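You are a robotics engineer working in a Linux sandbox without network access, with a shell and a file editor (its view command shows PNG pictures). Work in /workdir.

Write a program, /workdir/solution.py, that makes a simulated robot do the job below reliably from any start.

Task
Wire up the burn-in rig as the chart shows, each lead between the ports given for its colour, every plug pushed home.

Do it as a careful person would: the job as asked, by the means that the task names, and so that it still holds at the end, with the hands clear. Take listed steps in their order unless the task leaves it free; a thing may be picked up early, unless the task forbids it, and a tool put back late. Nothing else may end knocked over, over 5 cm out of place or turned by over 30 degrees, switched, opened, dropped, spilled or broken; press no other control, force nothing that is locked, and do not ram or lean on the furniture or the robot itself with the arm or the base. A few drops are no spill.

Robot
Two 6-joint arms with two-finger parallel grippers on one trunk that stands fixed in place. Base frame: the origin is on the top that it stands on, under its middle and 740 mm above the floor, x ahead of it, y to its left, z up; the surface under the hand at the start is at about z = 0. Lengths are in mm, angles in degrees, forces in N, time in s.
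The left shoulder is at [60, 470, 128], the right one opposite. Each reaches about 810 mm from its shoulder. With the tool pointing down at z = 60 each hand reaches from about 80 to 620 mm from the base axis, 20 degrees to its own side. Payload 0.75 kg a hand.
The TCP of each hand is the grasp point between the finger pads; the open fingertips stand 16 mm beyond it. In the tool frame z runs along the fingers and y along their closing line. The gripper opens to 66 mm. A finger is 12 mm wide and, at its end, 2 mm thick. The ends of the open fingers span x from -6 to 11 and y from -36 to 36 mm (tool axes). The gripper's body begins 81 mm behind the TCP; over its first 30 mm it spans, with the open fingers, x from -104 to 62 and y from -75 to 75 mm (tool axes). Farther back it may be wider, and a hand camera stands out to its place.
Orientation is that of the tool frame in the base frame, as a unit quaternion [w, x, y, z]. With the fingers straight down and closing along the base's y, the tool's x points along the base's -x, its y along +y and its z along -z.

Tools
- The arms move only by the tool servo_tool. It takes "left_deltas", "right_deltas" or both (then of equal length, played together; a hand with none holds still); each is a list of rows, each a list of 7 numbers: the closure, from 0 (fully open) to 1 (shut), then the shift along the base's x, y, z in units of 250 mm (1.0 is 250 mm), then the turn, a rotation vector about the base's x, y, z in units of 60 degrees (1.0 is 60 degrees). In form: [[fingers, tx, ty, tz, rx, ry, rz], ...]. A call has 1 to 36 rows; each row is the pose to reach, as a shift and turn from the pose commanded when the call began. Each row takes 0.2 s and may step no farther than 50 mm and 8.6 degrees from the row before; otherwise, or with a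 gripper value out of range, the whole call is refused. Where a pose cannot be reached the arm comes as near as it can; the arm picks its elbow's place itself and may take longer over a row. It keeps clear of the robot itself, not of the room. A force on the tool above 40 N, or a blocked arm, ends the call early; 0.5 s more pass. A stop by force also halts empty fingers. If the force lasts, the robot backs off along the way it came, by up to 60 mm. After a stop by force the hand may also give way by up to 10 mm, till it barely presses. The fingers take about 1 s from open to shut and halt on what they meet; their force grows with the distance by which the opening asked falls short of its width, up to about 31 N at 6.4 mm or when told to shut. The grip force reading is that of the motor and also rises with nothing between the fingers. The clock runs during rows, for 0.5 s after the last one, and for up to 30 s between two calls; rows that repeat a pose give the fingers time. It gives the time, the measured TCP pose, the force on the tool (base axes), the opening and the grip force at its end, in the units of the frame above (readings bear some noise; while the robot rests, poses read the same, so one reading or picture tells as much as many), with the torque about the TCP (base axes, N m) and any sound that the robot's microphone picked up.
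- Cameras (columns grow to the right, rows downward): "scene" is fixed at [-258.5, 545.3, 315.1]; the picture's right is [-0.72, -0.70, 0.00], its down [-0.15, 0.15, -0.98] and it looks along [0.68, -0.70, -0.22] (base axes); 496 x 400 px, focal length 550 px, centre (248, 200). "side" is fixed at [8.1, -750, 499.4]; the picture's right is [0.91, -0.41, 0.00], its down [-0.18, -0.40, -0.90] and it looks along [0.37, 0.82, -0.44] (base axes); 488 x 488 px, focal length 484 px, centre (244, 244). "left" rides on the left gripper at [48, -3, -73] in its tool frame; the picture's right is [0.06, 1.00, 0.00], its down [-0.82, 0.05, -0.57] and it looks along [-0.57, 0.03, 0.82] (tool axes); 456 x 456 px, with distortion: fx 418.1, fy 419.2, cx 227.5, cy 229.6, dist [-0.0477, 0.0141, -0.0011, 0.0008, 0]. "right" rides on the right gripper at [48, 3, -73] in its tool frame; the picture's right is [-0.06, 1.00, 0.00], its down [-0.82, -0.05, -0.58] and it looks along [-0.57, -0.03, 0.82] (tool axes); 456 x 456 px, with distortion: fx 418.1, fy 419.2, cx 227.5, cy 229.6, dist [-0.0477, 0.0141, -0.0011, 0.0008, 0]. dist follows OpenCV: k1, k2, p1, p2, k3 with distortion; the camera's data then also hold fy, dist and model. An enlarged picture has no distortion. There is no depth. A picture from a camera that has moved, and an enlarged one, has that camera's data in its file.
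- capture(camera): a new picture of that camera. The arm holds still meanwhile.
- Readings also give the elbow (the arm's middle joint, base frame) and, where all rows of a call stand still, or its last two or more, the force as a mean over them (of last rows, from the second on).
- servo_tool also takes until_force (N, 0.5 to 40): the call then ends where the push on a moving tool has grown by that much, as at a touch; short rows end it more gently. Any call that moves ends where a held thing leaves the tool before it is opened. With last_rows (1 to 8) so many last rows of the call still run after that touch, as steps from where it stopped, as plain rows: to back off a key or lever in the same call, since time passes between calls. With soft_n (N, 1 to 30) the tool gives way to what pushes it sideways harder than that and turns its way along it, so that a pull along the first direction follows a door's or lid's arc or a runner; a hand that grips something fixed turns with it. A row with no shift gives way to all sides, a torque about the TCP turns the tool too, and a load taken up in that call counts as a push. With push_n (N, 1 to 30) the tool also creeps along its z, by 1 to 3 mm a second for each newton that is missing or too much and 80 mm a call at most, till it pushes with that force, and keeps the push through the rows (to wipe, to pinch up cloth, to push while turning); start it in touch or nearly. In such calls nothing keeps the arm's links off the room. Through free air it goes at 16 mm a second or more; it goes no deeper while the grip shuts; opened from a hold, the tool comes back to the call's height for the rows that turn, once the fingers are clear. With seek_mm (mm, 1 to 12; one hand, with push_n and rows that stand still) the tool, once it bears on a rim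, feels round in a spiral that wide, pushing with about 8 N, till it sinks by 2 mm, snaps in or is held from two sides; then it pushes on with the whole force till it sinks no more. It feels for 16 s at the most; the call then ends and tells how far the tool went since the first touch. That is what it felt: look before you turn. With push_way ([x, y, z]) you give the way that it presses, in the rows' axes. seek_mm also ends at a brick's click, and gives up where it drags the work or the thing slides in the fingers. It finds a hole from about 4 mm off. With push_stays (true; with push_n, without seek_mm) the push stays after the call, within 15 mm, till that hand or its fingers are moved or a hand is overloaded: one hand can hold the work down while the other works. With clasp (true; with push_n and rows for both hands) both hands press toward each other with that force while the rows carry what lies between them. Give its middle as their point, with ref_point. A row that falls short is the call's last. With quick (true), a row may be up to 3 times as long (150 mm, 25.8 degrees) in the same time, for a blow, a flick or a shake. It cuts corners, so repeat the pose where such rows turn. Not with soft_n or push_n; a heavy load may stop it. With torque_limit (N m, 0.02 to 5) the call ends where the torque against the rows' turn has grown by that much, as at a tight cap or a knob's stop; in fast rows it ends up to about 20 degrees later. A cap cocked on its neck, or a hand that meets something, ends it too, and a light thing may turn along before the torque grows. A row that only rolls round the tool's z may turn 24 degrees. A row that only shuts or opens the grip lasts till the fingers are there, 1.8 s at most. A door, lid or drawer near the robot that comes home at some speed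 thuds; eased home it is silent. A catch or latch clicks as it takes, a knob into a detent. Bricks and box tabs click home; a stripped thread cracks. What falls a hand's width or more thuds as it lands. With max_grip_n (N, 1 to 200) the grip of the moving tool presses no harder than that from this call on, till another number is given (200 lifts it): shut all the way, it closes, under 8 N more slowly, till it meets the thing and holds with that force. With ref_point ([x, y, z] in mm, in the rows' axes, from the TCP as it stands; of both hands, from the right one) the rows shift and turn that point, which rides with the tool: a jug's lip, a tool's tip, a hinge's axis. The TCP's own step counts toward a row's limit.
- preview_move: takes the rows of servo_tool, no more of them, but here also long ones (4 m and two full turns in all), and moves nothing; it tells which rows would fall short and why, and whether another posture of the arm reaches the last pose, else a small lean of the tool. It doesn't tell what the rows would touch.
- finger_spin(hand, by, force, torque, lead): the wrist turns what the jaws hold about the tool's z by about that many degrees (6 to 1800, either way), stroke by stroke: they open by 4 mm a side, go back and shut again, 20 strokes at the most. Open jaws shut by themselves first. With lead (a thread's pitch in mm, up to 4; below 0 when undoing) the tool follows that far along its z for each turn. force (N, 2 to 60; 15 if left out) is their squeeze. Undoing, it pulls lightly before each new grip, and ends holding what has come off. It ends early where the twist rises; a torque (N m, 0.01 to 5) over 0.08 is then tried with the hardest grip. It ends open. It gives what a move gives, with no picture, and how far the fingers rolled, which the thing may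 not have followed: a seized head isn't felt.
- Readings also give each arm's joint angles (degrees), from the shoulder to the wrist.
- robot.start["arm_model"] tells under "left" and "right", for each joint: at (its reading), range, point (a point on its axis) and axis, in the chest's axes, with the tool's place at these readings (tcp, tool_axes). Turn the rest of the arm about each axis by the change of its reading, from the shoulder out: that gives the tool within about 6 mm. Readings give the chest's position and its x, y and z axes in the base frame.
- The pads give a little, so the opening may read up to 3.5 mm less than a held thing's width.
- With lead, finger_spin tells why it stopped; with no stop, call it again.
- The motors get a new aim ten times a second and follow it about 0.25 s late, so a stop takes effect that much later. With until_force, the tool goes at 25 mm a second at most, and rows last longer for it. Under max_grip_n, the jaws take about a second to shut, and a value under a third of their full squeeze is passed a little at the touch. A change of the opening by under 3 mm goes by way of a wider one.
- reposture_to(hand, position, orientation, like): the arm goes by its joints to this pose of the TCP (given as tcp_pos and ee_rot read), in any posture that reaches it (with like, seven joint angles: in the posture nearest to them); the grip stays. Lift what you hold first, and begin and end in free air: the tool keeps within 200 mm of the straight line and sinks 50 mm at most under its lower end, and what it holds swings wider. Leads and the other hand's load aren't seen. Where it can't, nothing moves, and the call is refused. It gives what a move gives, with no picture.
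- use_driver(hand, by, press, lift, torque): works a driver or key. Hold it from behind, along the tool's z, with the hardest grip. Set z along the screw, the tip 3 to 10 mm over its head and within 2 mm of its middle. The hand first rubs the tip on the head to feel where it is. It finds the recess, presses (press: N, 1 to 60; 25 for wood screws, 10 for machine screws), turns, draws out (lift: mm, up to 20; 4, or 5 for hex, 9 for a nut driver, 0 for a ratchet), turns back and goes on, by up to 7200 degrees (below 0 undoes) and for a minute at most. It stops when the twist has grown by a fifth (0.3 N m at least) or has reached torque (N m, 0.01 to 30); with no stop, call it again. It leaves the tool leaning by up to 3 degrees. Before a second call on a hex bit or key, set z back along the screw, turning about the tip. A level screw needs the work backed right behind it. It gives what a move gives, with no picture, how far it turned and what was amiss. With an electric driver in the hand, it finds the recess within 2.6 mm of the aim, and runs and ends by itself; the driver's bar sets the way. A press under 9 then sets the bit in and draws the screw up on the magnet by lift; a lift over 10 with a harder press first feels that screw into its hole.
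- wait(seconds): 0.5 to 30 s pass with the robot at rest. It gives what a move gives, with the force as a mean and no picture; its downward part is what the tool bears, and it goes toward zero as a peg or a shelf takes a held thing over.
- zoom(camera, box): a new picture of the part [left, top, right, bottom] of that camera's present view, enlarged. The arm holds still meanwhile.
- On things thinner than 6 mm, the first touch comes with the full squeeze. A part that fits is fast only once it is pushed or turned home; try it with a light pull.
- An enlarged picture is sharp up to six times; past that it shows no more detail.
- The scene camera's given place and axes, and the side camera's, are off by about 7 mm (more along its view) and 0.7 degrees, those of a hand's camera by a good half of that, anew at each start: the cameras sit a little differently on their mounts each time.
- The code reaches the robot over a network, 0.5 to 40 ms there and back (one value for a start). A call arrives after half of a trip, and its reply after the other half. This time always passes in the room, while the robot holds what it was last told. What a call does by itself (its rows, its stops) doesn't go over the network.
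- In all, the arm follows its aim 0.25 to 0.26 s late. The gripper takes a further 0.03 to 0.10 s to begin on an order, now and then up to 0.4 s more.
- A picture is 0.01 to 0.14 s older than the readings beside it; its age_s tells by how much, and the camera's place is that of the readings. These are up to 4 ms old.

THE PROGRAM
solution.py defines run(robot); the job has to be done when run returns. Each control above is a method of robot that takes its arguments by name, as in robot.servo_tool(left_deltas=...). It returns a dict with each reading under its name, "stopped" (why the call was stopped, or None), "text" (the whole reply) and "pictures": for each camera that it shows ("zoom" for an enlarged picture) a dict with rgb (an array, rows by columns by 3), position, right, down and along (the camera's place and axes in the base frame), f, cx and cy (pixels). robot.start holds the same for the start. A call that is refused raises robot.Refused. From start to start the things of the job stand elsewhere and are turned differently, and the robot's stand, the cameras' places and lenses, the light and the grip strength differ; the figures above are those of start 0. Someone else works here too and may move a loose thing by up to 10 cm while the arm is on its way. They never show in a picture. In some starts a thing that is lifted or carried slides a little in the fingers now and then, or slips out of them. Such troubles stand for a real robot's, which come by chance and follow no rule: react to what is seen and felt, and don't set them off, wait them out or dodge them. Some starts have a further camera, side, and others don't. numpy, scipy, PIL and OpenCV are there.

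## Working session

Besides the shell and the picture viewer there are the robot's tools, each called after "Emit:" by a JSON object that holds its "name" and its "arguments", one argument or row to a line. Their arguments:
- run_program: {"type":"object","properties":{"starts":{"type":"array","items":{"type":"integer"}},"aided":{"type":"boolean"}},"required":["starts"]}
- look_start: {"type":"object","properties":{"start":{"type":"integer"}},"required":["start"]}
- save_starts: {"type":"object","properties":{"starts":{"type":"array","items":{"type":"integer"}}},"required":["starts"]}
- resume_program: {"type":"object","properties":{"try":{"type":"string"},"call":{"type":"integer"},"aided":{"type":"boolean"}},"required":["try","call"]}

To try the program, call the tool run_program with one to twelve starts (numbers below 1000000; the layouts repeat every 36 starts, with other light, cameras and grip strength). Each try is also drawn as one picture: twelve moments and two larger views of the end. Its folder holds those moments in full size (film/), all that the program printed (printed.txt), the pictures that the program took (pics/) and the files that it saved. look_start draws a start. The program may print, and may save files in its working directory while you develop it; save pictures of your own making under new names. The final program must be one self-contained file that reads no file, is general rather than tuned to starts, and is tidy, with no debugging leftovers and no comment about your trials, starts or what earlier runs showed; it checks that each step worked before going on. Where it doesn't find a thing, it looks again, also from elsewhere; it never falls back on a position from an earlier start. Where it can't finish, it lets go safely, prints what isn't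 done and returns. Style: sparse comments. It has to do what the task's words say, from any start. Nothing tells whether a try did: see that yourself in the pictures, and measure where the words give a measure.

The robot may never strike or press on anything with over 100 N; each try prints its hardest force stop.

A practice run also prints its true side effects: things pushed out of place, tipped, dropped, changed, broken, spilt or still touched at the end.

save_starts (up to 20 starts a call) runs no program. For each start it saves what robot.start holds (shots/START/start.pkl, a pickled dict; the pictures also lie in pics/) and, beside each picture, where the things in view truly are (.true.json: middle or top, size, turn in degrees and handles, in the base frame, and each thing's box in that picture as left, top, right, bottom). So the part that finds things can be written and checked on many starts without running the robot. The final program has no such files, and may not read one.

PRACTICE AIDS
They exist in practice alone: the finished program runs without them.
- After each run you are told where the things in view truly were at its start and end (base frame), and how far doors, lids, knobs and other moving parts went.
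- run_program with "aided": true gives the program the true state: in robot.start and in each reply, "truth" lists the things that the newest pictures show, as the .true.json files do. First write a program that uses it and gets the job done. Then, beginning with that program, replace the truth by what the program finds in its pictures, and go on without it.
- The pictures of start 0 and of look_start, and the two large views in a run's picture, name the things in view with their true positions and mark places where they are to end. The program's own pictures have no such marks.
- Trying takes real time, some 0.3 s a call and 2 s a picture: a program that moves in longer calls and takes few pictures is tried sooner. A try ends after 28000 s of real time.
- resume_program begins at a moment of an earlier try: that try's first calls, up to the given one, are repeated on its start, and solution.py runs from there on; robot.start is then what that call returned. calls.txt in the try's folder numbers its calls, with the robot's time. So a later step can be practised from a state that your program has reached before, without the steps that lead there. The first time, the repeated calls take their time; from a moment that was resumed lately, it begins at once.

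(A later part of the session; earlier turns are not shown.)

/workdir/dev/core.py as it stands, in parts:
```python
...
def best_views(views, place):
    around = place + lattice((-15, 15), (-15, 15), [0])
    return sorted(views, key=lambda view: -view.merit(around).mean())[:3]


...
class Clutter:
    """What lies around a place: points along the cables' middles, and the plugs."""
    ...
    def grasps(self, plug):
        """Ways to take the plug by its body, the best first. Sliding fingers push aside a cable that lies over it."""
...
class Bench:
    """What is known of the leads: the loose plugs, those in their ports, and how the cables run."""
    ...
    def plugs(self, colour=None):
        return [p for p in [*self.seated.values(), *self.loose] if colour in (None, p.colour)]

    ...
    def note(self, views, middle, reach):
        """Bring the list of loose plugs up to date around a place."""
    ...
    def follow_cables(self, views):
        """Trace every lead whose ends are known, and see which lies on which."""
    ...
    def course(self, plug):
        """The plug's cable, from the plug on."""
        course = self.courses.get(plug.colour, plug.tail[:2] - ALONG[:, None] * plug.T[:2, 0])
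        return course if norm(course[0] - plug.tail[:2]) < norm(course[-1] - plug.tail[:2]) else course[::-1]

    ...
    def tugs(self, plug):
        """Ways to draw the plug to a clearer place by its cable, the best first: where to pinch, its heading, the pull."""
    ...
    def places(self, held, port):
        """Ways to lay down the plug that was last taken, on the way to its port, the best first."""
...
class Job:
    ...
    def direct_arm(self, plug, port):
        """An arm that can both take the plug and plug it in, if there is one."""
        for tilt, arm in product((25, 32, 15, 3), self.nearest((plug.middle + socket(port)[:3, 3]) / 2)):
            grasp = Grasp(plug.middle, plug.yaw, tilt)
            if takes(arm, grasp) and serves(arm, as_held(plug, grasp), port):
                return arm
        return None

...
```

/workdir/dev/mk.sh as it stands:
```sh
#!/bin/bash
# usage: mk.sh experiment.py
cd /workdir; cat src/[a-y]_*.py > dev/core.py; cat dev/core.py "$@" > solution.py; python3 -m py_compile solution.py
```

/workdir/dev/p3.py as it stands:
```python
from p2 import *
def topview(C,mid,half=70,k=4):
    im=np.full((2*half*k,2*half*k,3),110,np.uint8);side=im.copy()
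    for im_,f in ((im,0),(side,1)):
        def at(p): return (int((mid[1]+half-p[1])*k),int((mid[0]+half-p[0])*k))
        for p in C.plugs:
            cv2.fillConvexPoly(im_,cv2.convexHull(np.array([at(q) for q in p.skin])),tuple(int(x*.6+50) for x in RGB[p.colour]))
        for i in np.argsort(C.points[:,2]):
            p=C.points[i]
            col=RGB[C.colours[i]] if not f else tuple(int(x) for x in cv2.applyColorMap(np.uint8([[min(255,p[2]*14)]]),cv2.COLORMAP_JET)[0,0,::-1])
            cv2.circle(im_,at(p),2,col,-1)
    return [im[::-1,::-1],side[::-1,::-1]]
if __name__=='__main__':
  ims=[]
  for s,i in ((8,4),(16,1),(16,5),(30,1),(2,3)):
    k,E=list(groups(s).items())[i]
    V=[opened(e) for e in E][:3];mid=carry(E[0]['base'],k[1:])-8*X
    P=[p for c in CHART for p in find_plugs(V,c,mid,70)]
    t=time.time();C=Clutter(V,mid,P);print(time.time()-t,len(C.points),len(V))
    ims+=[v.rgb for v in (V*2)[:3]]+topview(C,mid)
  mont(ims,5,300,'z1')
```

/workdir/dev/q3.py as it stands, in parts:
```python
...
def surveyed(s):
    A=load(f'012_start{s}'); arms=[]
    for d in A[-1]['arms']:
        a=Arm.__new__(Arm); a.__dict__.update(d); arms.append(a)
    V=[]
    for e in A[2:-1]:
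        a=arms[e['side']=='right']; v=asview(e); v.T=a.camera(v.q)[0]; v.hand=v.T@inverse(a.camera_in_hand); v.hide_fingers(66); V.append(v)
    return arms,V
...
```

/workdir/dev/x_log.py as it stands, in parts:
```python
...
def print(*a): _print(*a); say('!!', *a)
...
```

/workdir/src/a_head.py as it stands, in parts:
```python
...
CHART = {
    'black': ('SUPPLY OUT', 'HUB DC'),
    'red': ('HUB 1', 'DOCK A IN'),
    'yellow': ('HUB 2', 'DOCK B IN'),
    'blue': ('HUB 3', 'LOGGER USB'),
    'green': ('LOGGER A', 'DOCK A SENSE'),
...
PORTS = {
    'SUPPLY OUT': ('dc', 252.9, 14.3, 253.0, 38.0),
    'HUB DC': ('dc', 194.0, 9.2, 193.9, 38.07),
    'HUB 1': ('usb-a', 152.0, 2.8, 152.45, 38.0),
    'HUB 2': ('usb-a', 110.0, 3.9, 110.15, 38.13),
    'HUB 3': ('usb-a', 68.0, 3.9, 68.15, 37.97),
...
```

```bash
cd /workdir && sed -n 185,255p src/b_view.py; head -20 src/c_arm.py; cat dev/q4.py dev/q3.py dev/sv.py dev/ld.py
```

```text
        def misfit(d):
            return np.r_[(view.px(places, moved(view.T, d)) - pixels).ravel(), d / slack]

        fit = least_squares(misfit, np.zeros(6), loss='soft_l1', max_nfev=25)
        fit = least_squares(misfit, fit.x, loss='cauchy', f_scale=0.5, max_nfev=25)
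        view.T = moved(view.T, fit.x)
    good = norm(view.px(places) - pixels) < 1.2
    at = view.px(places[good])
    J = np.array([(view.px(places[good], moved(view.T, d)) - at).ravel() for d in np.eye(6) * 0.01]) / 0.01
    return [m for (m, _), ok in zip(found, good) if ok], J @ J.T / 0.15 ** 2 + np.diag(slack ** -2)


def search_rig(view):
    """Find the rig by the names on its lids, with nothing known but the camera's reported pose."""
    guesses = []
    across, ahead = np.meshgrid(240 - np.arange(481.0), 180 - np.arange(361.0))
    grain = np.random.default_rng(0).random(across.shape, np.float32) * 3
    eye, along = view.reported[:3, 3], view.reported[:3, 2]
    middle = eye + along * (RIG_TOP - eye[2]) / min(along[2], -0.3)
    for yaw in range(-20, 21, 5):
        R = turn(Z * yaw)
        plane = middle + np.dstack([ahead, across, 0 * across]) @ R.T
        image = sample(view.grey, view.px(plane, view.reported)) + grain
        for mark in MARKS:
            if mark.name == 'lid' and mark.size[0] > 25 and mark.size[1] > 6:
                template = mark.template(np.ones(2))
                score = cv2.matchTemplate(image, template, cv2.TM_CCOEFF_NORMED)
                j, i = np.unravel_index(score.argmax(), score.shape)
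                place = plane[j + template.shape[0] // 2, i + template.shape[1] // 2]
                guesses.append((score[j, i], pose(place - R @ mark.place, R)))
    fits = []
    for _, rig in sorted(guesses, key=lambda g: -g[0])[:4]:
        view.T = inverse(rig) @ view.reported
        fits.append((*locate(view, (12, 4, 3)), view.T))
    marks, information, view.T = max(fits, key=lambda f: len(f[0]))
    return marks, information


def edge_line(grey, a, b, outward):
    """The straight dark-to-light edge near the stretch from a to b."""
    normal = (b - a)[::-1] * [1, -1] / norm(b - a)
    normal *= np.sign(normal @ outward)
    steps = np.arange(-5, 5.01, 0.25)
    points = a + (b - a) * np.linspace(0.15, 0.85, 16)[:, None]
    rise = np.gradient(sample(grey, points[:, None] + steps[:, None] * normal), axis=1)
    weight = np.maximum(rise - 0.4 * rise.max(1, keepdims=True), 0) + 1e-9
    points = points + ((weight * steps).sum(1) / weight.sum(1))[:, None] * normal
    dx, dy, x, y = cv2.fitLine(points.astype(np.float32), cv2.DIST_HUBER, 0, 0.01, 0.01).ravel()
    return np.cross([x, y, 1], [dx, dy, 0])


def finger_corners(views):
    """Pixels of the front and back corner of each open fingertip: what stays dark in all the views."""
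    view, corners = views[-1], []
    grey = cv2.GaussianBlur(np.max([v.rgb.max(2) for v in views], 0), (0, 0), 0.7)
    padded = np.pad(np.log(grey + 10), 100, 'edge')
    for inward in (1, -1):
        tip = view.px(carry(view.hand, [[x, -inward * GAP / 2, TIP_Z] for x in (TIP_FRONT, TIP_BACK)]))
        i, j = np.rint(tip.mean(0)).astype(int)
        shape = 1 - view.finger(-inward, GAP)[j - 36:j + 36, i - 30:i + 30].astype(np.float32)
        score = cv2.matchTemplate(padded[j + 4:j + 196, i + 10:i + 190], shape, cv2.TM_CCOEFF_NORMED)
        front, back = tip + cv2.minMaxLoc(score)[3] - 60
        for _ in range(2):
            end = edge_line(grey, back, front, [inward, 0])
            points = np.cross(end, [edge_line(grey, front, front + [-9 * inward, 23], [inward, 0]),
                                    edge_line(grey, back + [-5 * inward, 2], back + [-35 * inward, 12], [0, -1])])
            front, back = points[:, :2] / (points[:, 2:] + 1e-12)
        corners += [front, back]
    return np.array(corners)


def finger_points(gap, depths):
    """Points along the outer edges of both fingers, in the hand's frame."""
    return np.array([[x, side * (gap / 2 + THICKENING * d), TIP_Z - d] for side in (-1, 1) for d in depths
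                     for x in (TIP_FRONT - WIDENING * d, TIP_BACK + WIDENING * d)])


BULK = np.vstack([lattice((-104, -50, 0, 62), (-75, -25, 25, 75), (-81, -111)).reshape(-1, 3),
                  lattice([66], (-30, 0, 30), [-60])[0, :, 0], lattice([82], (-30, 0, 30), [-80])[0, :, 0]])


def skyline(P):
    """How high the rig, the units on its docks and the chart behind it stand under some points."""
    x, y = P[..., 0], P[..., 1]
    return np.maximum(np.select([x > 16, x > -3], [64, RIG_TOP + 1]) * (abs(y) < 295), (x - 95) * 4)


def headroom(T, gap, margin=8):
    """How far a hand at this pose is above the bench and the rig; its body and camera keep a margin."""
    fingers, bulk = carry(T, finger_points(gap, range(0, 90, 6))), carry(T, BULK)
    plugs = 30 * (bulk[:, 0] > -50)
from q3 import *
def at(p): return np.rint(np.asarray(p)[...,1::-1]+[440,430]).astype(np.int32)
def overlay(im,B):
    im=np.ascontiguousarray(im)
    for c,p in B.courses.items():
        for q in at(p): cv2.circle(im,tuple(q),3,RGB[c],1)
    for p in B.plugs(): cv2.polylines(im,[cv2.convexHull(at(p.skin))],True,(255,0,255),1)
    return im
if __name__=='__main__':
  ims=[]
  for s in S:
    arms,V=surveyed(s); B=Bench(); J=Job.__new__(Job); J.arms=arms; t=time.time(); B.note(V,[-200,10],460); t1=time.time(); B.follow_cables(V); t2=time.time()
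    im=overlay(mosaic(V),B)
    L=[int(norm(np.diff(B.courses[c],axis=0)).sum()) for c in B.courses]; ab=B.above; seq=[]; mis=B.missing()
    while B.loose:
        p,port=B.next_move(lambda *m: J.direct_arm(*m) is not None, dict.fromkeys(PORTS,0)); cr=B.crowding(p,p); B.take(p); B.put(p.at(socket(port)),port); seq.append(f'{p.colour[:3]}{PORTS[port][1]:.0f}'+(f'({cr:.1f})' if cr>.5 else ''))
    for c,p in B.courses.items(): cv2.polylines(im,[at(p)],False,RGB[c],1,cv2.LINE_AA)
    print(s,mis,L,ab,f'{t1-t:.1f} {t2-t1:.1f} {time.time()-t2:.1f}\n    ',*seq)
    ims.append(im)
  mont(ims,3,(660,330),'sv',S)
from p3 import *
def surveyed(s):
    A=load(f'012_start{s}'); arms=[]
    for d in A[-1]['arms']:
        a=Arm.__new__(Arm); a.__dict__.update(d); arms.append(a)
    V=[]
    for e in A[2:-1]:
        a=arms[e['side']=='right']; v=asview(e); v.T=a.camera(v.q)[0]; v.hand=v.T@inverse(a.camera_in_hand); v.hide_fingers(66); V.append(v)
    return arms,V
def mosaic(V,z=2):
    g=lattice(np.arange(-430,20),np.arange(-440,460),[z])[:,:,0]; t=0;w=1e-9
    for v in V:
        uv=v.px(g); k=v.shows(uv)*(unit(v.T[:3,3]-g)[...,2]/norm(v.T[:3,3]-g)*300)**12
        t=t+sample(v.balanced,uv)*k[...,None]; w=w+k
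    return t/w[...,None]*90
S=[3, 4, 5, 6, 9, 10, 12, 13, 14, 15, 18, 20]
if __name__=='__main__':
    mont([mosaic(surveyed(s)[1]) for s in S],3,(660,330),'sv',S)
import sys
from p3 import *
run=sys.argv[1]
A=load(run)
L={e['n']:e for e in A if e['tag']=='view'}
C={e['n']:e for e in A if e['tag']=='clutter'}
ims=[];lab=[]
for a in sys.argv[2:]:
    if a[0]=='c':
        e=C[int(a[1:])]; c=Clutter.__new__(Clutter); c.points,c.colours=e['points'],e['colours']; c.plugs=[Plug(*p) for p in e['plugs']]
        ims+=[L[n]['rgb'] for n in e['views']][:3]+topview(c,c.plugs[e['target']].middle); lab+=e['views'][:3]+['','']
    else: ims.append(L[int(a)]['rgb']); lab.append(a)
cols=5 if any(a[0]=='c' for a in sys.argv[2:]) else min(4,len(ims))
mont(ims,cols,380 if cols==5 else 456,'sv',lab)
import pickle, sys, numpy as np
sys.path.insert(0,'/workdir/dev')
from core import *
from vis import mont
np.set_printoptions(linewidth=200, suppress=True, precision=2)
def load(run):
    L=[]
    with open(f'/workdir/runs/{run}/log.pkl','rb') as f:
        while True:
            try: L.append(pickle.load(f))
            except EOFError: break
    return L
def asview(e):
    v=View.__new__(View); v.__dict__.update(e); v.rgb=e['rgb'].astype(np.float32)
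    v.grey=cv2.GaussianBlur(v.rgb[..., :2].mean(2), (0, 0), 0.6); v.fingers=v.hidden=np.zeros(v.grey.shape,bool)
    return v
RGB=dict(black=(0,0,0),red=(255,0,0),yellow=(255,220,0),blue=(0,60,255),green=(0,200,0),white=(255,255,255))
def painted(v):
    im=np.full(v.rgb.shape,128.)
    for c,p in v.paints.items(): im+=p[...,None]*(np.array(RGB[c])-128)
    im[v.hidden]=(90,60,90)
    return im
def opened(e):
    v=asview(e);v.hide_fingers(e.get('gap',66));return v
```

```bash
cd /workdir && dev/mk.sh dev/x_log.py && cat > dev/q5.py <<'EOF'
from q3 import *
arms,V=surveyed(3); B=Bench(); J=Job.__new__(Job); J.arms=arms; J.bench=B
B.note(V,[-200,10],460); B.follow_cables(V)
for p in B.loose:
    t=time.time(); C=Clutter(best_views(V,p.middle),p.middle,B.plugs()); t1=time.time(); G=C.grasps(p); t2=time.time(); T=B.tugs(p); t3=time.time()
    port=[q for q in CHART[p.colour] if PORTS[q][0]==p.kind][0]
    a=J.direct_arm(p,port); t4=time.time()
    old=B.courses[p.colour]; B.courses[p.colour]=B.course(p)
    pl=next(B.places(p,port)); B.courses[p.colour]=old
    g=G[0]
    print(p.colour,p.kind,p.middle,p.yaw.round(),f'{t1-t:.1f} {t2-t1:.1f} {t3-t2:.1f} {t4-t3:.1f} {time.time()-t4:.1f}',a and a.side,g.tilt,g.run,round(g.cost,1),len(T),T[:1],pl.middle,pl.yaw)
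EOF
cd dev && python3 q5.py
```

```text
black dc [-104.11  168.57    5.69] -32.0 1.4 0.5 0.6 0.0 0.9 left 25 0 0.0 463 [(array([-177.88,  212.75]), np.float64(-30.409954918640285), array([-32.97, -11.74,  -0.  ]))] [-109.    293.55    5.5 ] 29.999999999999996
black dc [-132.13  134.15    5.33] -23.0 1.4 0.3 0.5 0.0 0.8 left 25 0 0.0 449 [(array([-175.53,  152.34]), np.float64(-24.428064171503067), array([-35.  ,  -0.35,  -0.  ]))] [-109.    291.53    5.5 ] 0.0
red usb-a [-45.49 -44.71   5.06] -21.0 1.3 0.3 0.5 0.0 1.6 left 25 0 0.0 460 [(array([-90.49, -28.86]), np.float64(-20.594755356688594), array([-34.9 ,  -2.69,  -0.  ]))] [-75.    93.53   5.  ] 29.999999999999996
red usb-c [-59.62 -88.39   4.28] -20.0 1.2 0.4 0.7 0.0 1.4 right 25 0 0.0 467 [(array([-104.41,  -72.24]), np.float64(-20.222598803496687), array([-34.88,  -2.91,  -0.  ]))] [ -75.   -112.12    4.5 ] -29.999999999999996
yellow usb-a [-72.5  272.4    4.78] 14.0 1.2 0.3 0.5 0.0 1.4 left 25 0 0.0 446 [(array([-118.05,  260.25]), np.float64(15.274573540282924), array([-34.5 ,   5.91,  -0.  ]))] [-58. 194.   5.] 0.0
yellow usb-c [-53.63 228.41   4.69] 18.0 1.3 0.6 0.8 0.0 2.4 None 25 0 0.0 453 [(array([-97.91, 214.03]), np.float64(18.981008148724452), array([-34.81,   3.67,  -0.  ]))] [-75.   79.8   4.5] -29.999999999999996
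blue usb-a [-145.94 -114.46    5.75] 21.0 2.0 0.5 0.7 0.1 2.0 right 25 0 0.0 453 [(array([-192.1 , -131.39]), np.float64(19.378566786113527), array([-34.83,   3.43,  -0.  ]))] [ -92.   -112.66    5.  ] 29.999999999999996
blue usb-c [-127.58 -156.77    5.06] 21.0 1.3 0.4 0.5 0.0 0.8 right 25 0 0.0 460 [(array([-170.39, -172.2 ]), np.float64(20.206124932448052), array([-34.88,   2.92,  -0.  ]))] [-126.  -195.4    4.5] 0.0
green jack [-125.79    5.66    5.37] -27.0 1.6 0.7 0.4 0.0 1.7 right 25 0 0.0 451 [(array([-202.58,   42.24]), np.float64(-23.07919625030762), array([-40.09,  44.64,  -0.  ]))] [ -75.  -111.5    5. ] -29.999999999999996
green jack [-104.64   46.63    5.05] -27.0 1.2 0.3 0.5 0.0 1.7 right 25 0 0.0 452 [(array([-146.84,   67.69]), np.float64(-28.868609358574265), array([-32.65, -12.62,  -0.  ]))] [ -75.  -111.5    5. ] -29.999999999999996
white jack [ -84.4  -275.58    4.86] 14.0 1.0 0.3 0.5 0.0 0.6 right 25 0 0.0 460 [(array([-130.98, -288.  ]), np.float64(16.4349134497915), array([-34.61,   5.21,  -0.  ]))] [ -58.   -297.45    5.  ] 0.0
white jack [ -96.83 -231.51    4.97] 14.0 1.3 0.3 0.8 0.0 0.8 right 25 0 0.0 462 [(array([-143.15, -243.14]), np.float64(15.385133121459363), array([-34.51,   5.85,  -0.  ]))] [-109.   -198.55    5.  ] 29.999999999999996
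```

Emit:
{"name": "run_program", "arguments": {
  "starts": [0,2,3,5,6,10,12,18,21,22,23,24],
  "aided": true
}}

```text
start 0: the program ran to its end; ended at 1186 s after 738 calls; force stops 0; side effects: none; picture: runs/013_start0/film.png
truly, at the start (base frame, mm): black lead middle [270.0, 74.0, 2.0]; black plug middle [379.0, 124.0, 6.0], turned -76.0 degrees; black plug middle [390.0, 79.0, 6.0], turned -76.0 degrees; red lead middle [244.0, -205.0, 2.0]; red plug middle [340.0, -131.0, 5.0], turned -64.0 degrees; red plug middle [361.0, -172.0, 5.0], turned -64.0 degrees; yellow lead middle [280.0, 270.0, 2.0]; yellow plug middle [389.0, 222.0, 5.0], turned -125.0 degrees; yellow plug middle [363.0, 184.0, 5.0], turned -125.0 degrees; blue lead middle [238.0, -278.0, 2.0]; blue plug middle [345.0, -222.0, 5.0], turned -74.0 degrees; blue plug middle [358.0, -266.0, 5.0], turned -74.0 degrees; green lead middle [276.0, -64.0, 2.0]; green plug middle [377.0, 5.0, 5.0], turned -67.0 degrees; green plug middle [395.0, -38.0, 5.0], turned -67.0 degrees; white lead middle [311.0, -340.0, 2.0]
truly, at the end (base frame, mm): black lead middle [344.0, 135.0, 12.0]; black plug middle [461.0, 170.0, 24.0], turned -90.0 degrees; black plug middle [460.0, 111.0, 25.0], turned -90.0 degrees; red lead middle [354.0, -33.0, 12.0]; red plug middle [459.0, 69.0, 24.0], turned -90.0 degrees; red plug middle [460.0, -67.0, 24.0], turned -90.0 degrees; yellow lead middle [352.0, -61.0, 13.0]; yellow plug middle [459.0, 27.0, 24.0], turned -90.0 degrees; yellow plug middle [460.0, -159.0, 24.0], turned -90.0 degrees; blue lead middle [358.0, -137.0, 16.0]; blue plug middle [459.0, -15.0, 25.0], turned -90.0 degrees; blue plug middle [460.0, -254.0,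 24.0], turned -90.0 degrees; green lead middle [365.0, -177.0, 20.0]; green plug middle [464.0, -296.0, 24.0], turned -90.0 degrees; green plug middle [463.0, -109.0, 24.0], turned 90.0 degrees; white lead middle [345.0, -269.0, 12.0]

start 2: the program ran to its end; ended at 1489 s after 968 calls; force stops 1, the hardest at 40 N; side effects: none; picture: runs/013_start2/film.png
truly, at the start (base frame, mm): black lead middle [203.0, 78.0, 3.0]; black plug middle [316.0, 75.0, 6.0], turned -105.0 degrees; black plug middle [321.0, 36.0, 6.0], turned -102.0 degrees; red lead middle [190.0, -97.0, 3.0]; red plug middle [311.0, -93.0, 5.0], turned -99.0 degrees; red plug middle [305.0, -138.0, 5.0], turned -99.0 degrees; yellow lead middle [233.0, 133.0, 3.0]; yellow plug middle [353.0, 179.0, 5.0], turned -74.0 degrees; yellow plug middle [338.0, 139.0, 5.0], turned -70.0 degrees; blue lead middle [237.0, -169.0, 2.0]; blue plug middle [357.0, -176.0, 5.0], turned -104.0 degrees; blue plug middle [347.0, -220.0, 5.0], turned -104.0 degrees; green lead middle [258.0, -80.0, 2.0]; green plug middle [379.0, -63.0, 5.0], turned -93.0 degrees; green plug middle [376.0, -109.0, 5.0], turned -93.0 degrees; white lead middle [242.0, -330.0, 2.0]
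truly, at the end (base frame, mm): black lead middle [139.0, -123.0, 3.0]; black plug middle [224.0, -40.0, 6.0], turned -41.0 degrees; black plug middle [232.0, -54.0, 6.0], turned -54.0 degrees; red lead middle [316.0, -35.0, 10.0]; red plug middle [409.0, 69.0, 24.0], turned -90.0 degrees; red plug middle [409.0, -67.0, 24.0], turned -90.0 degrees; yellow lead middle [218.0, -124.0, 8.0]; yellow plug middle [296.0, -41.0, 6.0], turned -67.0 degrees; yellow plug middle [361.0, -153.0, 6.0], turned -88.0 degrees; blue lead middle [308.0, -129.0, 9.0]; blue plug middle [408.0, -16.0, 24.0], turned -88.0 degrees; blue plug middle [410.0, -253.0, 24.0], turned -93.0 degrees; green lead middle [323.0, -176.0, 19.0]; green plug middle [413.0, -296.0, 24.0], turned -91.0 degrees; green plug middle [411.0, -109.0, 24.0], turned -90.0 degrees; white lead middle [311.0, -205.0, 12.0]
; nothing moved
Trying again: row 1 steps farther than a row can; nothing moved
Trying again: row 1 steps farther than a row can; nothing moved
Trying again: row 1 steps farther than a row can; nothing moved
Trying again: row 1 steps farther than a row can; nothing moved
Trying again: row 1 steps farther than a row can; nothing moved
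Trying again: row 1 steps farther than a row can; nothing moved
Trying again: row 1 steps farther than a row can; nothing moved
Trying again: row 1 steps farther than a row can; nothing moved
Trying again: row 1 steps farther than a row can; nothing moved
Trying again: row 1 steps farther than a row can; nothing moved
Trying again: row 1 steps farther than a row can; nothing moved
Trying again: row 1 steps farther than a row can; nothing moved
Trying again: row 1 steps farther than a row can; nothing moved
Trying again: row 1 steps farther than a row can; nothing moved
Trying again: row 1 steps farther than a row can; nothing moved
Trying again: row 1 steps farther than a row can; nothing moved
Trying again: row 1 steps farther than a row can; nothing moved
Trying again: row 1 steps farther than a row can; nothing moved
Trying again: row 1 steps farther than a row can; nothing moved
Trying again: row 1 steps farther than a row can; nothing moved
Trying again: row 1 steps farther than a row can; nothing moved
Trying again: row 1 steps farther than a row can; nothing moved
Trying again: row 1 steps farther than a row can; nothing moved
Trying again: row 1 steps farther than a row can; nothing moved
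Trying again: row 1 steps farther than a row can; nothing moved
Trying again: row 1 steps farther than a row can; nothing moved
Trying again: row 1 steps farther than a row can; nothing moved
Trying again: row 1 steps farther than a row can; nothing moved
Trying again: row 1 steps farther than a row can; nothing moved
Trying again: row 1 steps farther than a row can; nothing moved
Trying again: row 1 steps farther than a row can; nothing moved
Trying again: row 1 steps farther than a row can; nothing moved
Trying again: row 1 steps farther than a row can; nothing moved
Trying again: row 1 steps farther than a row can; nothing moved
Trying again: row 1 steps farther than a row can; nothing moved
Trying again: row 1 steps farther than a row can; nothing moved
Trying again: row 1 steps farther than a row can; nothing moved
Stopped: row 1 steps farther than a row can; nothing moved
Not done: black lead to SUPPLY OUT, black lead to HUB DC

start 3: the program ran to its end; ended at 1883 s after 1126 calls; force stops 0; side effects: none; picture: runs/013_start3/film.png
truly, at the start (base frame, mm): black lead middle [252.0, 173.0, 4.0]; black plug middle [369.0, 133.0, 6.0], turned -122.0 degrees; black plug middle [341.0, 99.0, 6.0], turned -113.0 degrees; red lead middle [309.0, -59.0, 2.0]; red plug middle [428.0, -79.0, 5.0], turned -111.0 degrees; red plug middle [413.0, -122.0, 5.0], turned -111.0 degrees; yellow lead middle [299.0, 182.0, 4.0]; yellow plug middle [401.0, 241.0, 5.0], turned -76.0 degrees; yellow plug middle [419.0, 197.0, 5.0], turned -71.0 degrees; blue lead middle [226.0, -209.0, 2.0]; blue plug middle [328.0, -146.0, 5.0], turned -69.0 degrees; blue plug middle [346.0, -188.0, 5.0], turned -69.0 degrees; green lead middle [254.0, 44.0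, 2.0]; green plug middle [371.0, 11.0, 5.0], turned -117.0 degrees; green plug middle [350.0, -31.0, 5.0], turned -117.0 degrees; white lead middle [268.0, -317.0, 2.0]
truly, at the end (base frame, mm): black lead middle [368.0, 85.0, 13.0]; black plug middle [313.0, -90.0, 6.0], turned -164.0 degrees; black plug middle [460.0, 220.0, 24.0], turned -88.0 degrees; red lead middle [356.0, -26.0, 7.0]; red plug middle [459.0, 119.0, 24.0], turned -90.0 degrees; red plug middle [430.0, -130.0, 5.0], turned -83.0 degrees; yellow lead middle [361.0, 4.0, 13.0]; yellow plug middle [459.0, 78.0, 24.0], turned -91.0 degrees; yellow plug middle [460.0, -109.0, 24.0], turned -90.0 degrees; blue lead middle [357.0, -84.0, 14.0]; blue plug middle [459.0, 35.0, 24.0], turned -90.0 degrees; blue plug middle [460.0, -203.0, 24.0], turned -93.0 degrees; green lead middle [352.0, -152.0, 10.0]; green plug middle [462.0, -59.0, 24.0], turned -90.0 degrees; green plug middle [464.0, -246.0, 24.0], turned -90.0 degrees; white lead middle [345.0, -217.0, 12.0]
Not done: black lead to HUB DC, red lead to DOCK A IN

start 5: the program ran to its end; ended at 1084 s after 687 calls; force stops 0; side effects: none; picture: runs/013_start5/film.png
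truly, at the start (base frame, mm): black lead middle [236.0, 124.0, 2.0]; black plug middle [352.0, 94.0, 6.0], turned -116.0 degrees; black plug middle [332.0, 52.0, 6.0], turned -116.0 degrees; red lead middle [219.0, -137.0, 2.0]; red plug middle [336.0, -107.0, 5.0], turned -87.0 degrees; red plug middle [339.0, -153.0, 5.0], turned -87.0 degrees; yellow lead middle [281.0, 269.0, 2.0]; yellow plug middle [395.0, 234.0, 5.0], turned -118.0 degrees; yellow plug middle [374.0, 193.0, 5.0], turned -118.0 degrees; blue lead middle [140.0, -273.0, 2.0]; blue plug middle [241.0, -206.0, 5.0], turned -68.0 degrees; blue plug middle [259.0, -249.0, 5.0], turned -68.0 degrees; green lead middle [244.0, -33.0, 2.0]; green plug middle [362.0, -4.0, 5.0], turned -87.0 degrees; green plug middle [364.0, -50.0, 5.0], turned -87.0 degrees; white lead middle [258.0, -322.0, 2.0]
truly, at the end (base frame, mm): black lead middle [293.0, 134.0, 12.0]; black plug middle [410.0, 170.0, 24.0], turned -90.0 degrees; black plug middle [411.0, 111.0, 24.0], turned -90.0 degrees; red lead middle [306.0, -36.0, 12.0]; red plug middle [409.0, 69.0, 24.0], turned -90.0 degrees; red plug middle [410.0, -68.0, 24.0], turned -89.0 degrees; yellow lead middle [302.0, -59.0, 13.0]; yellow plug middle [409.0, 27.0, 24.0], turned -89.0 degrees; yellow plug middle [410.0, -159.0, 24.0], turned -92.0 degrees; blue lead middle [308.0, -138.0, 13.0]; blue plug middle [408.0, -15.0, 24.0], turned -90.0 degrees; blue plug middle [410.0, -254.0, 24.0], turned -90.0 degrees; green lead middle [317.0, -179.0, 23.0]; green plug middle [413.0, -296.0, 24.0], turned -90.0 degrees; green plug middle [413.0, -109.0, 24.0], turned 77.0 degrees; white lead middle [295.0, -267.0, 12.0]

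start 6: the program ran to its end; ended at 1339 s after 805 calls; force stops 0; side effects: none; picture: runs/013_start6/film.png
truly, at the start (base frame, mm): black lead middle [245.0, 66.0, 2.0]; black plug middle [369.0, 64.0, 6.0], turned -93.0 degrees; black plug middle [353.0, 24.0, 6.0], turned -102.0 degrees; red lead middle [245.0, -161.0, 3.0]; red plug middle [358.0, -117.0, 5.0], turned -79.0 degrees; red plug middle [366.0, -163.0, 5.0], turned -81.0 degrees; yellow lead middle [239.0, 129.0, 3.0]; yellow plug middle [345.0, 176.0, 5.0], turned -73.0 degrees; yellow plug middle [360.0, 133.0, 5.0], turned -79.0 degrees; blue lead middle [312.0, -205.0, 2.0]; blue plug middle [427.0, -164.0, 5.0], turned -84.0 degrees; blue plug middle [432.0, -210.0, 5.0], turned -84.0 degrees; green lead middle [304.0, -131.0, 2.0]; green plug middle [411.0, -72.0, 5.0], turned -72.0 degrees; green plug middle [425.0, -116.0, 5.0], turned -72.0 degrees; white lead middle [253.0, -270.0, 2.0]
truly, at the end (base frame, mm): black lead middle [383.0, 78.0, 29.0]; black plug middle [460.0, 170.0, 24.0], turned -89.0 degrees; black plug middle [461.0, 111.0, 24.0], turned -90.0 degrees; red lead middle [383.0, -30.0, 12.0]; red plug middle [459.0, 69.0, 24.0], turned -89.0 degrees; red plug middle [460.0, -67.0, 24.0], turned -90.0 degrees; yellow lead middle [352.0, -60.0, 16.0]; yellow plug middle [459.0, 27.0, 24.0], turned -90.0 degrees; yellow plug middle [460.0, -159.0, 24.0], turned -90.0 degrees; blue lead middle [358.0, -138.0, 11.0]; blue plug middle [459.0, -15.0, 24.0], turned -89.0 degrees; blue plug middle [460.0, -254.0, 24.0], turned -91.0 degrees; green lead middle [372.0, -171.0, 16.0]; green plug middle [463.0, -296.0, 24.0], turned -91.0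 degrees; green plug middle [463.0, -109.0, 24.0], turned -90.0 degrees; white lead middle [345.0, -270.0, 11.0]
Trying again: the fingers closed to 0.4 mm on the red plug
Trying again: the fingers closed to 0.0 mm on the red cable

start 10: the program ran to its end; ended at 2551 s after 1578 calls; force stops 0; side effects: rig yellow lead b is still touched; picture: runs/013_start10/film.png
truly, at the start (base frame, mm): black lead middle [290.0, 99.0, 2.0]; black plug middle [410.0, 101.0, 6.0], turned -100.0 degrees; black plug middle [402.0, 56.0, 6.0], turned -100.0 degrees; red lead middle [254.0, -143.0, 3.0]; red plug middle [368.0, -101.0, 5.0], turned -81.0 degrees; red plug middle [375.0, -147.0, 5.0], turned -80.0 degrees; yellow lead middle [320.0, 216.0, 2.0]; yellow plug middle [437.0, 233.0, 5.0], turned -93.0 degrees; yellow plug middle [435.0, 187.0, 5.0], turned -93.0 degrees; blue lead middle [310.0, -186.0, 2.0]; blue plug middle [431.0, -191.0, 5.0], turned -98.0 degrees; blue plug middle [421.0, -235.0, 5.0], turned -104.0 degrees; green lead middle [225.0, 32.0, 2.0]; green plug middle [345.0, 9.0, 5.0], turned -112.0 degrees; green plug middle [328.0, -33.0, 5.0], turned -112.0 degrees; white lead middle [251.0, -330.0, 2.0]
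truly, at the end (base frame, mm): black lead middle [344.0, 135.0, 9.0]; black plug middle [460.0, 170.0, 23.0], turned -90.0 degrees; black plug middle [461.0, 111.0, 24.0], turned -90.0 degrees; red lead middle [303.0, -111.0, 5.0]; red plug middle [372.0, 2.0, 5.0], turned -58.0 degrees; red plug middle [365.0, -102.0, 5.0], turned -98.0 degrees; yellow lead middle [325.0, -95.0, 10.0]; yellow plug middle [417.0, 11.0, 5.0], turned -54.0 degrees; yellow plug middle [446.0, -159.0, 28.0], turned -90.0 degrees; blue lead middle [359.0, -141.0, 11.0]; blue plug middle [459.0, -15.0, 25.0], turned -90.0 degrees; blue plug middle [460.0, -254.0, 24.0], turned -90.0 degrees; green lead middle [383.0, -174.0, 17.0]; green plug middle [463.0, -296.0, 24.0], turned -91.0 degrees; green plug middle [463.0, -109.0, 24.0], turned -90.0 degrees; white lead middle [345.0, -268.0, 11.0]
Trying again: the fingers closed to 0.0 mm on the green plug
Trying again: the fingers closed to 14.0 mm on the red plug

start 12: the program ran to its end; ended at 1593 s after 946 calls; force stops 1, the hardest at 40 N; side effects: none; picture: runs/013_start12/film.png
truly, at the start (base frame, mm): black lead middle [301.0, 70.0, 2.0]; black plug middle [421.0, 77.0, 6.0], turned -98.0 degrees; black plug middle [415.0, 31.0, 6.0], turned -98.0 degrees; red lead middle [288.0, -140.0, 2.0]; red plug middle [408.0, -130.0, 5.0], turned -92.0 degrees; red plug middle [405.0, -176.0, 5.0], turned -97.0 degrees; yellow lead middle [315.0, 208.0, 2.0]; yellow plug middle [430.0, 178.0, 5.0], turned -116.0 degrees; yellow plug middle [410.0, 136.0, 5.0], turned -116.0 degrees; blue lead middle [212.0, -241.0, 4.0]; blue plug middle [322.0, -189.0, 5.0], turned -75.0 degrees; blue plug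 middle [331.0, -232.0, 5.0], turned -77.0 degrees; green lead middle [234.0, -83.0, 3.0]; green plug middle [336.0, -18.0, 5.0], turned -66.0 degrees; green plug middle [354.0, -60.0, 5.0], turned -70.0 degrees; white lead middle [225.0, -239.0, 4.0]
truly, at the end (base frame, mm): black lead middle [344.0, 136.0, 9.0]; black plug middle [461.0, 170.0, 24.0], turned -90.0 degrees; black plug middle [461.0, 111.0, 24.0], turned -90.0 degrees; red lead middle [356.0, -33.0, 10.0]; red plug middle [459.0, 69.0, 24.0], turned -90.0 degrees; red plug middle [460.0, -67.0, 24.0], turned -90.0 degrees; yellow lead middle [352.0, -62.0, 12.0]; yellow plug middle [459.0, 27.0, 24.0], turned -90.0 degrees; yellow plug middle [459.0, -159.0, 24.0], turned -91.0 degrees; blue lead middle [358.0, -137.0, 14.0]; blue plug middle [460.0, -15.0, 24.0], turned -90.0 degrees; blue plug middle [460.0, -254.0, 24.0], turned -91.0 degrees; green lead middle [365.0, -182.0, 16.0]; green plug middle [463.0, -296.0, 24.0], turned -90.0 degrees; green plug middle [463.0, -109.0, 24.0], turned -90.0 degrees; white lead middle [345.0, -275.0, 13.0]
Trying again: the left arm was stopped: stopped in row 8 (left hand): the held thing left the tool; the commanded pose is now the measured one
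Trying again: the right arm was stopped: stopped in row 5 (right hand): the force on the tool passed its limit at 40 N (the readings are from after the stop); the commanded pose is now the measured one

start 18: the program ran to its end; ended at 1124 s after 676 calls; force stops 0; side effects: none; picture: runs/013_start18/film.png
truly, at the start (base frame, mm): black lead middle [209.0, 61.0, 2.0]; black plug middle [327.0, 43.0, 6.0], turned -110.0 degrees; black plug middle [312.0, 0.0, 6.0], turned -110.0 degrees; red lead middle [187.0, -218.0, 5.0]; red plug middle [288.0, -155.0, 5.0], turned -73.0 degrees; red plug middle [308.0, -197.0, 5.0], turned -68.0 degrees; yellow lead middle [191.0, 177.0, 2.0]; yellow plug middle [307.0, 154.0, 5.0], turned -112.0 degrees; yellow plug middle [290.0, 111.0, 5.0], turned -112.0 degrees; blue lead middle [262.0, -226.0, 2.0]; blue plug middle [378.0, -261.0, 5.0], turned -118.0 degrees; blue plug middle [357.0, -302.0, 5.0], turned -116.0 degrees; green lead middle [237.0, -116.0, 2.0]; green plug middle [345.0, -60.0, 5.0], turned -74.0 degrees; green plug middle [358.0, -104.0, 5.0], turned -74.0 degrees; white lead middle [140.0, -266.0, 3.0]
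truly, at the end (base frame, mm): black lead middle [295.0, 78.0, 11.0]; black plug middle [411.0, 120.0, 24.0], turned -90.0 degrees; black plug middle [411.0, 61.0, 24.0], turned -90.0 degrees; red lead middle [324.0, -104.0, 12.0]; red plug middle [409.0, 18.0, 24.0], turned -88.0 degrees; red plug middle [410.0, -118.0, 24.0], turned -87.0 degrees; yellow lead middle [302.0, -112.0, 12.0]; yellow plug middle [409.0, -23.0, 24.0], turned -89.0 degrees; yellow plug middle [410.0, -209.0, 24.0], turned -91.0 degrees; blue lead middle [323.0, -206.0, 11.0]; blue plug middle [409.0, -65.0, 24.0], turned -90.0 degrees; blue plug middle [410.0, -304.0, 24.0], turned -90.0 degrees; green lead middle [303.0, -246.0, 12.0]; green plug middle [413.0, -159.0, 24.0], turned -90.0 degrees; green plug middle [413.0, -346.0, 24.0], turned -90.0 degrees; white lead middle [314.0, -276.0, 11.0]

start 21: the program ran to its end; ended at 980 s after 605 calls; force stops 0; side effects: none; picture: runs/013_start21/film.png
truly, at the start (base frame, mm): black lead middle [235.0, 142.0, 2.0]; black plug middle [355.0, 130.0, 6.0], turned -107.0 degrees; black plug middle [342.0, 86.0, 6.0], turned -107.0 degrees; red lead middle [299.0, -94.0, 2.0]; red plug middle [413.0, -63.0, 5.0], turned -79.0 degrees; red plug middle [422.0, -108.0, 5.0], turned -79.0 degrees; yellow lead middle [250.0, 278.0, 2.0]; yellow plug middle [369.0, 277.0, 5.0], turned -102.0 degrees; yellow plug middle [360.0, 232.0, 5.0], turned -102.0 degrees; blue lead middle [237.0, -149.0, 2.0]; blue plug middle [357.0, -132.0, 5.0], turned -93.0 degrees; blue plug middle [355.0, -178.0, 5.0], turned -93.0 degrees; green lead middle [310.0, 38.0, 2.0]; green plug middle [431.0, 28.0, 5.0], turned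 -105.0 degrees; green plug middle [419.0, -16.0, 5.0], turned -105.0 degrees; white lead middle [249.0, -335.0, 2.0]
truly, at the end (base frame, mm): black lead middle [343.0, 187.0, 12.0]; black plug middle [460.0, 220.0, 24.0], turned -90.0 degrees; black plug middle [461.0, 161.0, 24.0], turned -90.0 degrees; red lead middle [345.0, 52.0, 10.0]; red plug middle [459.0, 119.0, 24.0], turned -90.0 degrees; red plug middle [460.0, -17.0, 24.0], turned -90.0 degrees; yellow lead middle [362.0, 0.0, 35.0]; yellow plug middle [459.0, 77.0, 24.0], turned -90.0 degrees; yellow plug middle [460.0, -109.0, 24.0], turned -92.0 degrees; blue lead middle [358.0, -85.0, 12.0]; blue plug middle [459.0, 35.0, 24.0], turned -90.0 degrees; blue plug middle [460.0, -204.0, 24.0], turned -91.0 degrees; green lead middle [377.0, -110.0, 14.0]; green plug middle [463.0, -59.0, 24.0], turned -91.0 degrees; green plug middle [463.0, -246.0, 24.0], turned -91.0 degrees; white lead middle [345.0, -217.0, 12.0]

start 22: the program ran to its end; ended at 1319 s after 837 calls; force stops 0; side effects: none; picture: runs/013_start22/film.png
truly, at the start (base frame, mm): black lead middle [287.0, 70.0, 2.0]; black plug middle [388.0, 134.0, 6.0], turned -66.0 degrees; black plug middle [405.0, 91.0, 6.0], turned -70.0 degrees; red lead middle [275.0, -47.0, 3.0]; red plug middle [391.0, -68.0, 5.0], turned -109.0 degrees; red plug middle [380.0, -112.0, 5.0], turned -112.0 degrees; yellow lead middle [240.0, 283.0, 2.0]; yellow plug middle [356.0, 261.0, 5.0], turned -112.0 degrees; yellow plug middle [340.0, 218.0, 5.0], turned -112.0 degrees; blue lead middle [229.0, -192.0, 2.0]; blue plug middle [347.0, -172.0, 5.0], turned -92.0 degrees; blue plug middle [347.0, -218.0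, 5.0], turned -92.0 degrees; green lead middle [257.0, 21.0, 4.0]; green plug middle [380.0, 32.0, 5.0], turned -95.0 degrees; green plug middle [372.0, -12.0, 5.0], turned -93.0 degrees; white lead middle [246.0, -269.0, 2.0]
truly, at the end (base frame, mm): black lead middle [349.0, 160.0, 17.0]; black plug middle [461.0, 220.0, 24.0], turned -90.0 degrees; black plug middle [461.0, 161.0, 24.0], turned -90.0 degrees; red lead middle [345.0, 51.0, 10.0]; red plug middle [459.0, 119.0, 24.0], turned -89.0 degrees; red plug middle [460.0, -17.0, 24.0], turned -90.0 degrees; yellow lead middle [352.0, -15.0, 13.0]; yellow plug middle [459.0, 77.0, 24.0], turned -90.0 degrees; yellow plug middle [460.0, -109.0, 24.0], turned -90.0 degrees; blue lead middle [362.0, -97.0, 13.0]; blue plug middle [459.0, 35.0, 24.0], turned -90.0 degrees; blue plug middle [460.0, -203.0, 24.0], turned -93.0 degrees; green lead middle [357.0, -138.0, 11.0]; green plug middle [464.0, -59.0, 24.0], turned -90.0 degrees; green plug middle [463.0, -246.0, 24.0], turned -90.0 degrees; white lead middle [345.0, -217.0, 12.0]
Trying again: row 1 steps farther than a row can; nothing moved

start 23: the program ran to its end; ended at 1533 s after 939 calls; force stops 0; side effects: none; picture: runs/013_start23/film.png
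truly, at the start (base frame, mm): black lead middle [287.0, 131.0, 2.0]; black plug middle [406.0, 118.0, 6.0], turned -107.0 degrees; black plug middle [392.0, 74.0, 6.0], turned -107.0 degrees; red lead middle [229.0, -113.0, 3.0]; red plug middle [346.0, -97.0, 5.0], turned -95.0 degrees; red plug middle [350.0, -135.0, 5.0], turned -95.0 degrees; yellow lead middle [297.0, 219.0, 2.0]; yellow plug middle [415.0, 220.0, 5.0], turned -101.0 degrees; yellow plug middle [408.0, 175.0, 5.0], turned -101.0 degrees; blue lead middle [227.0, -209.0, 2.0]; blue plug middle [346.0, -229.0, 5.0], turned -110.0 degrees; blue plug middle [330.0, -272.0, 5.0], turned -110.0 degrees; green lead middle [280.0, -50.0, 3.0]; green plug middle [387.0, 10.0, 5.0], turned -72.0 degrees; green plug middle [400.0, -34.0, 5.0], turned -73.0 degrees; white lead middle [299.0, -304.0, 2.0]
truly, at the end (base frame, mm): black lead middle [343.0, 144.0, 12.0]; black plug middle [460.0, 170.0, 24.0], turned -90.0 degrees; black plug middle [461.0, 111.0, 24.0], turned -90.0 degrees; red lead middle [372.0, -46.0, 20.0]; red plug middle [459.0, 69.0, 24.0], turned -89.0 degrees; red plug middle [460.0, -67.0, 24.0], turned -90.0 degrees; yellow lead middle [369.0, -50.0, 12.0]; yellow plug middle [459.0, 27.0, 24.0], turned -90.0 degrees; yellow plug middle [460.0, -159.0, 24.0], turned -90.0 degrees; blue lead middle [360.0, -129.0, 15.0]; blue plug middle [459.0, -15.0, 24.0], turned -89.0 degrees; blue plug middle [460.0, -254.0, 24.0], turned -90.0 degrees; green lead middle [385.0, -151.0, 21.0]; green plug middle [463.0, -296.0, 24.0], turned -90.0 degrees; green plug middle [463.0, -109.0, 24.0], turned -90.0 degrees; white lead middle [346.0, -279.0, 10.0]
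Trying again: the fingers closed to 0.0 mm on the red cable
Trying again: the fingers closed to 0.0 mm on the red cable
Trying again: the fingers closed to 0.0 mm on the red cable
Trying again: the right arm was stopped: stopped in row 4 (right hand): the arm was blocked; the commanded pose is now the measured one

start 24: the program ran to its end; ended at 1109 s after 680 calls; force stops 0; side effects: none; picture: runs/013_start24/film.png
truly, at the start (base frame, mm): black lead middle [274.0, 124.0, 2.0]; black plug middle [395.0, 140.0, 6.0], turned -93.0 degrees; black plug middle [388.0, 96.0, 6.0], turned -97.0 degrees; red lead middle [264.0, -50.0, 2.0]; red plug middle [385.0, -55.0, 5.0], turned -103.0 degrees; red plug middle [375.0, -100.0, 5.0], turned -103.0 degrees; yellow lead middle [193.0, 103.0, 4.0]; yellow plug middle [302.0, 115.0, 5.0], turned -102.0 degrees; yellow plug middle [313.0, 58.0, 5.0], turned -110.0 degrees; blue lead middle [282.0, -212.0, 2.0]; blue plug middle [397.0, -174.0, 5.0], turned -82.0 degrees; blue plug middle [402.0, -220.0, 5.0], turned -81.0 degrees; green lead middle [297.0, 44.0, 2.0]; green plug middle [410.0, 62.0, 5.0], turned -95.0 degrees; green plug middle [422.0, 13.0, 5.0], turned -102.0 degrees; white lead middle [205.0, -278.0, 2.0]
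truly, at the end (base frame, mm): black lead middle [363.0, 152.0, 12.0]; black plug middle [461.0, 161.0, 24.0], turned -90.0 degrees; black plug middle [459.0, 220.0, 24.0], turned -89.0 degrees; red lead middle [345.0, 45.0, 11.0]; red plug middle [459.0, 119.0, 24.0], turned -89.0 degrees; red plug middle [460.0, -17.0, 24.0], turned -91.0 degrees; yellow lead middle [365.0, 18.0, 14.0]; yellow plug middle [459.0, 78.0, 24.0], turned -90.0 degrees; yellow plug middle [460.0, -109.0, 24.0], turned -92.0 degrees; blue lead middle [366.0, -101.0, 14.0]; blue plug middle [459.0, 35.0, 24.0], turned -90.0 degrees; blue plug middle [460.0, -204.0, 24.0], turned -90.0 degrees; green lead middle [382.0, -128.0, 15.0]; green plug middle [463.0, -246.0, 24.0], turned -91.0 degrees; green plug middle [463.0, -59.0, 24.0], turned -90.0 degrees; white lead middle [345.0, -217.0, 12.0]
```

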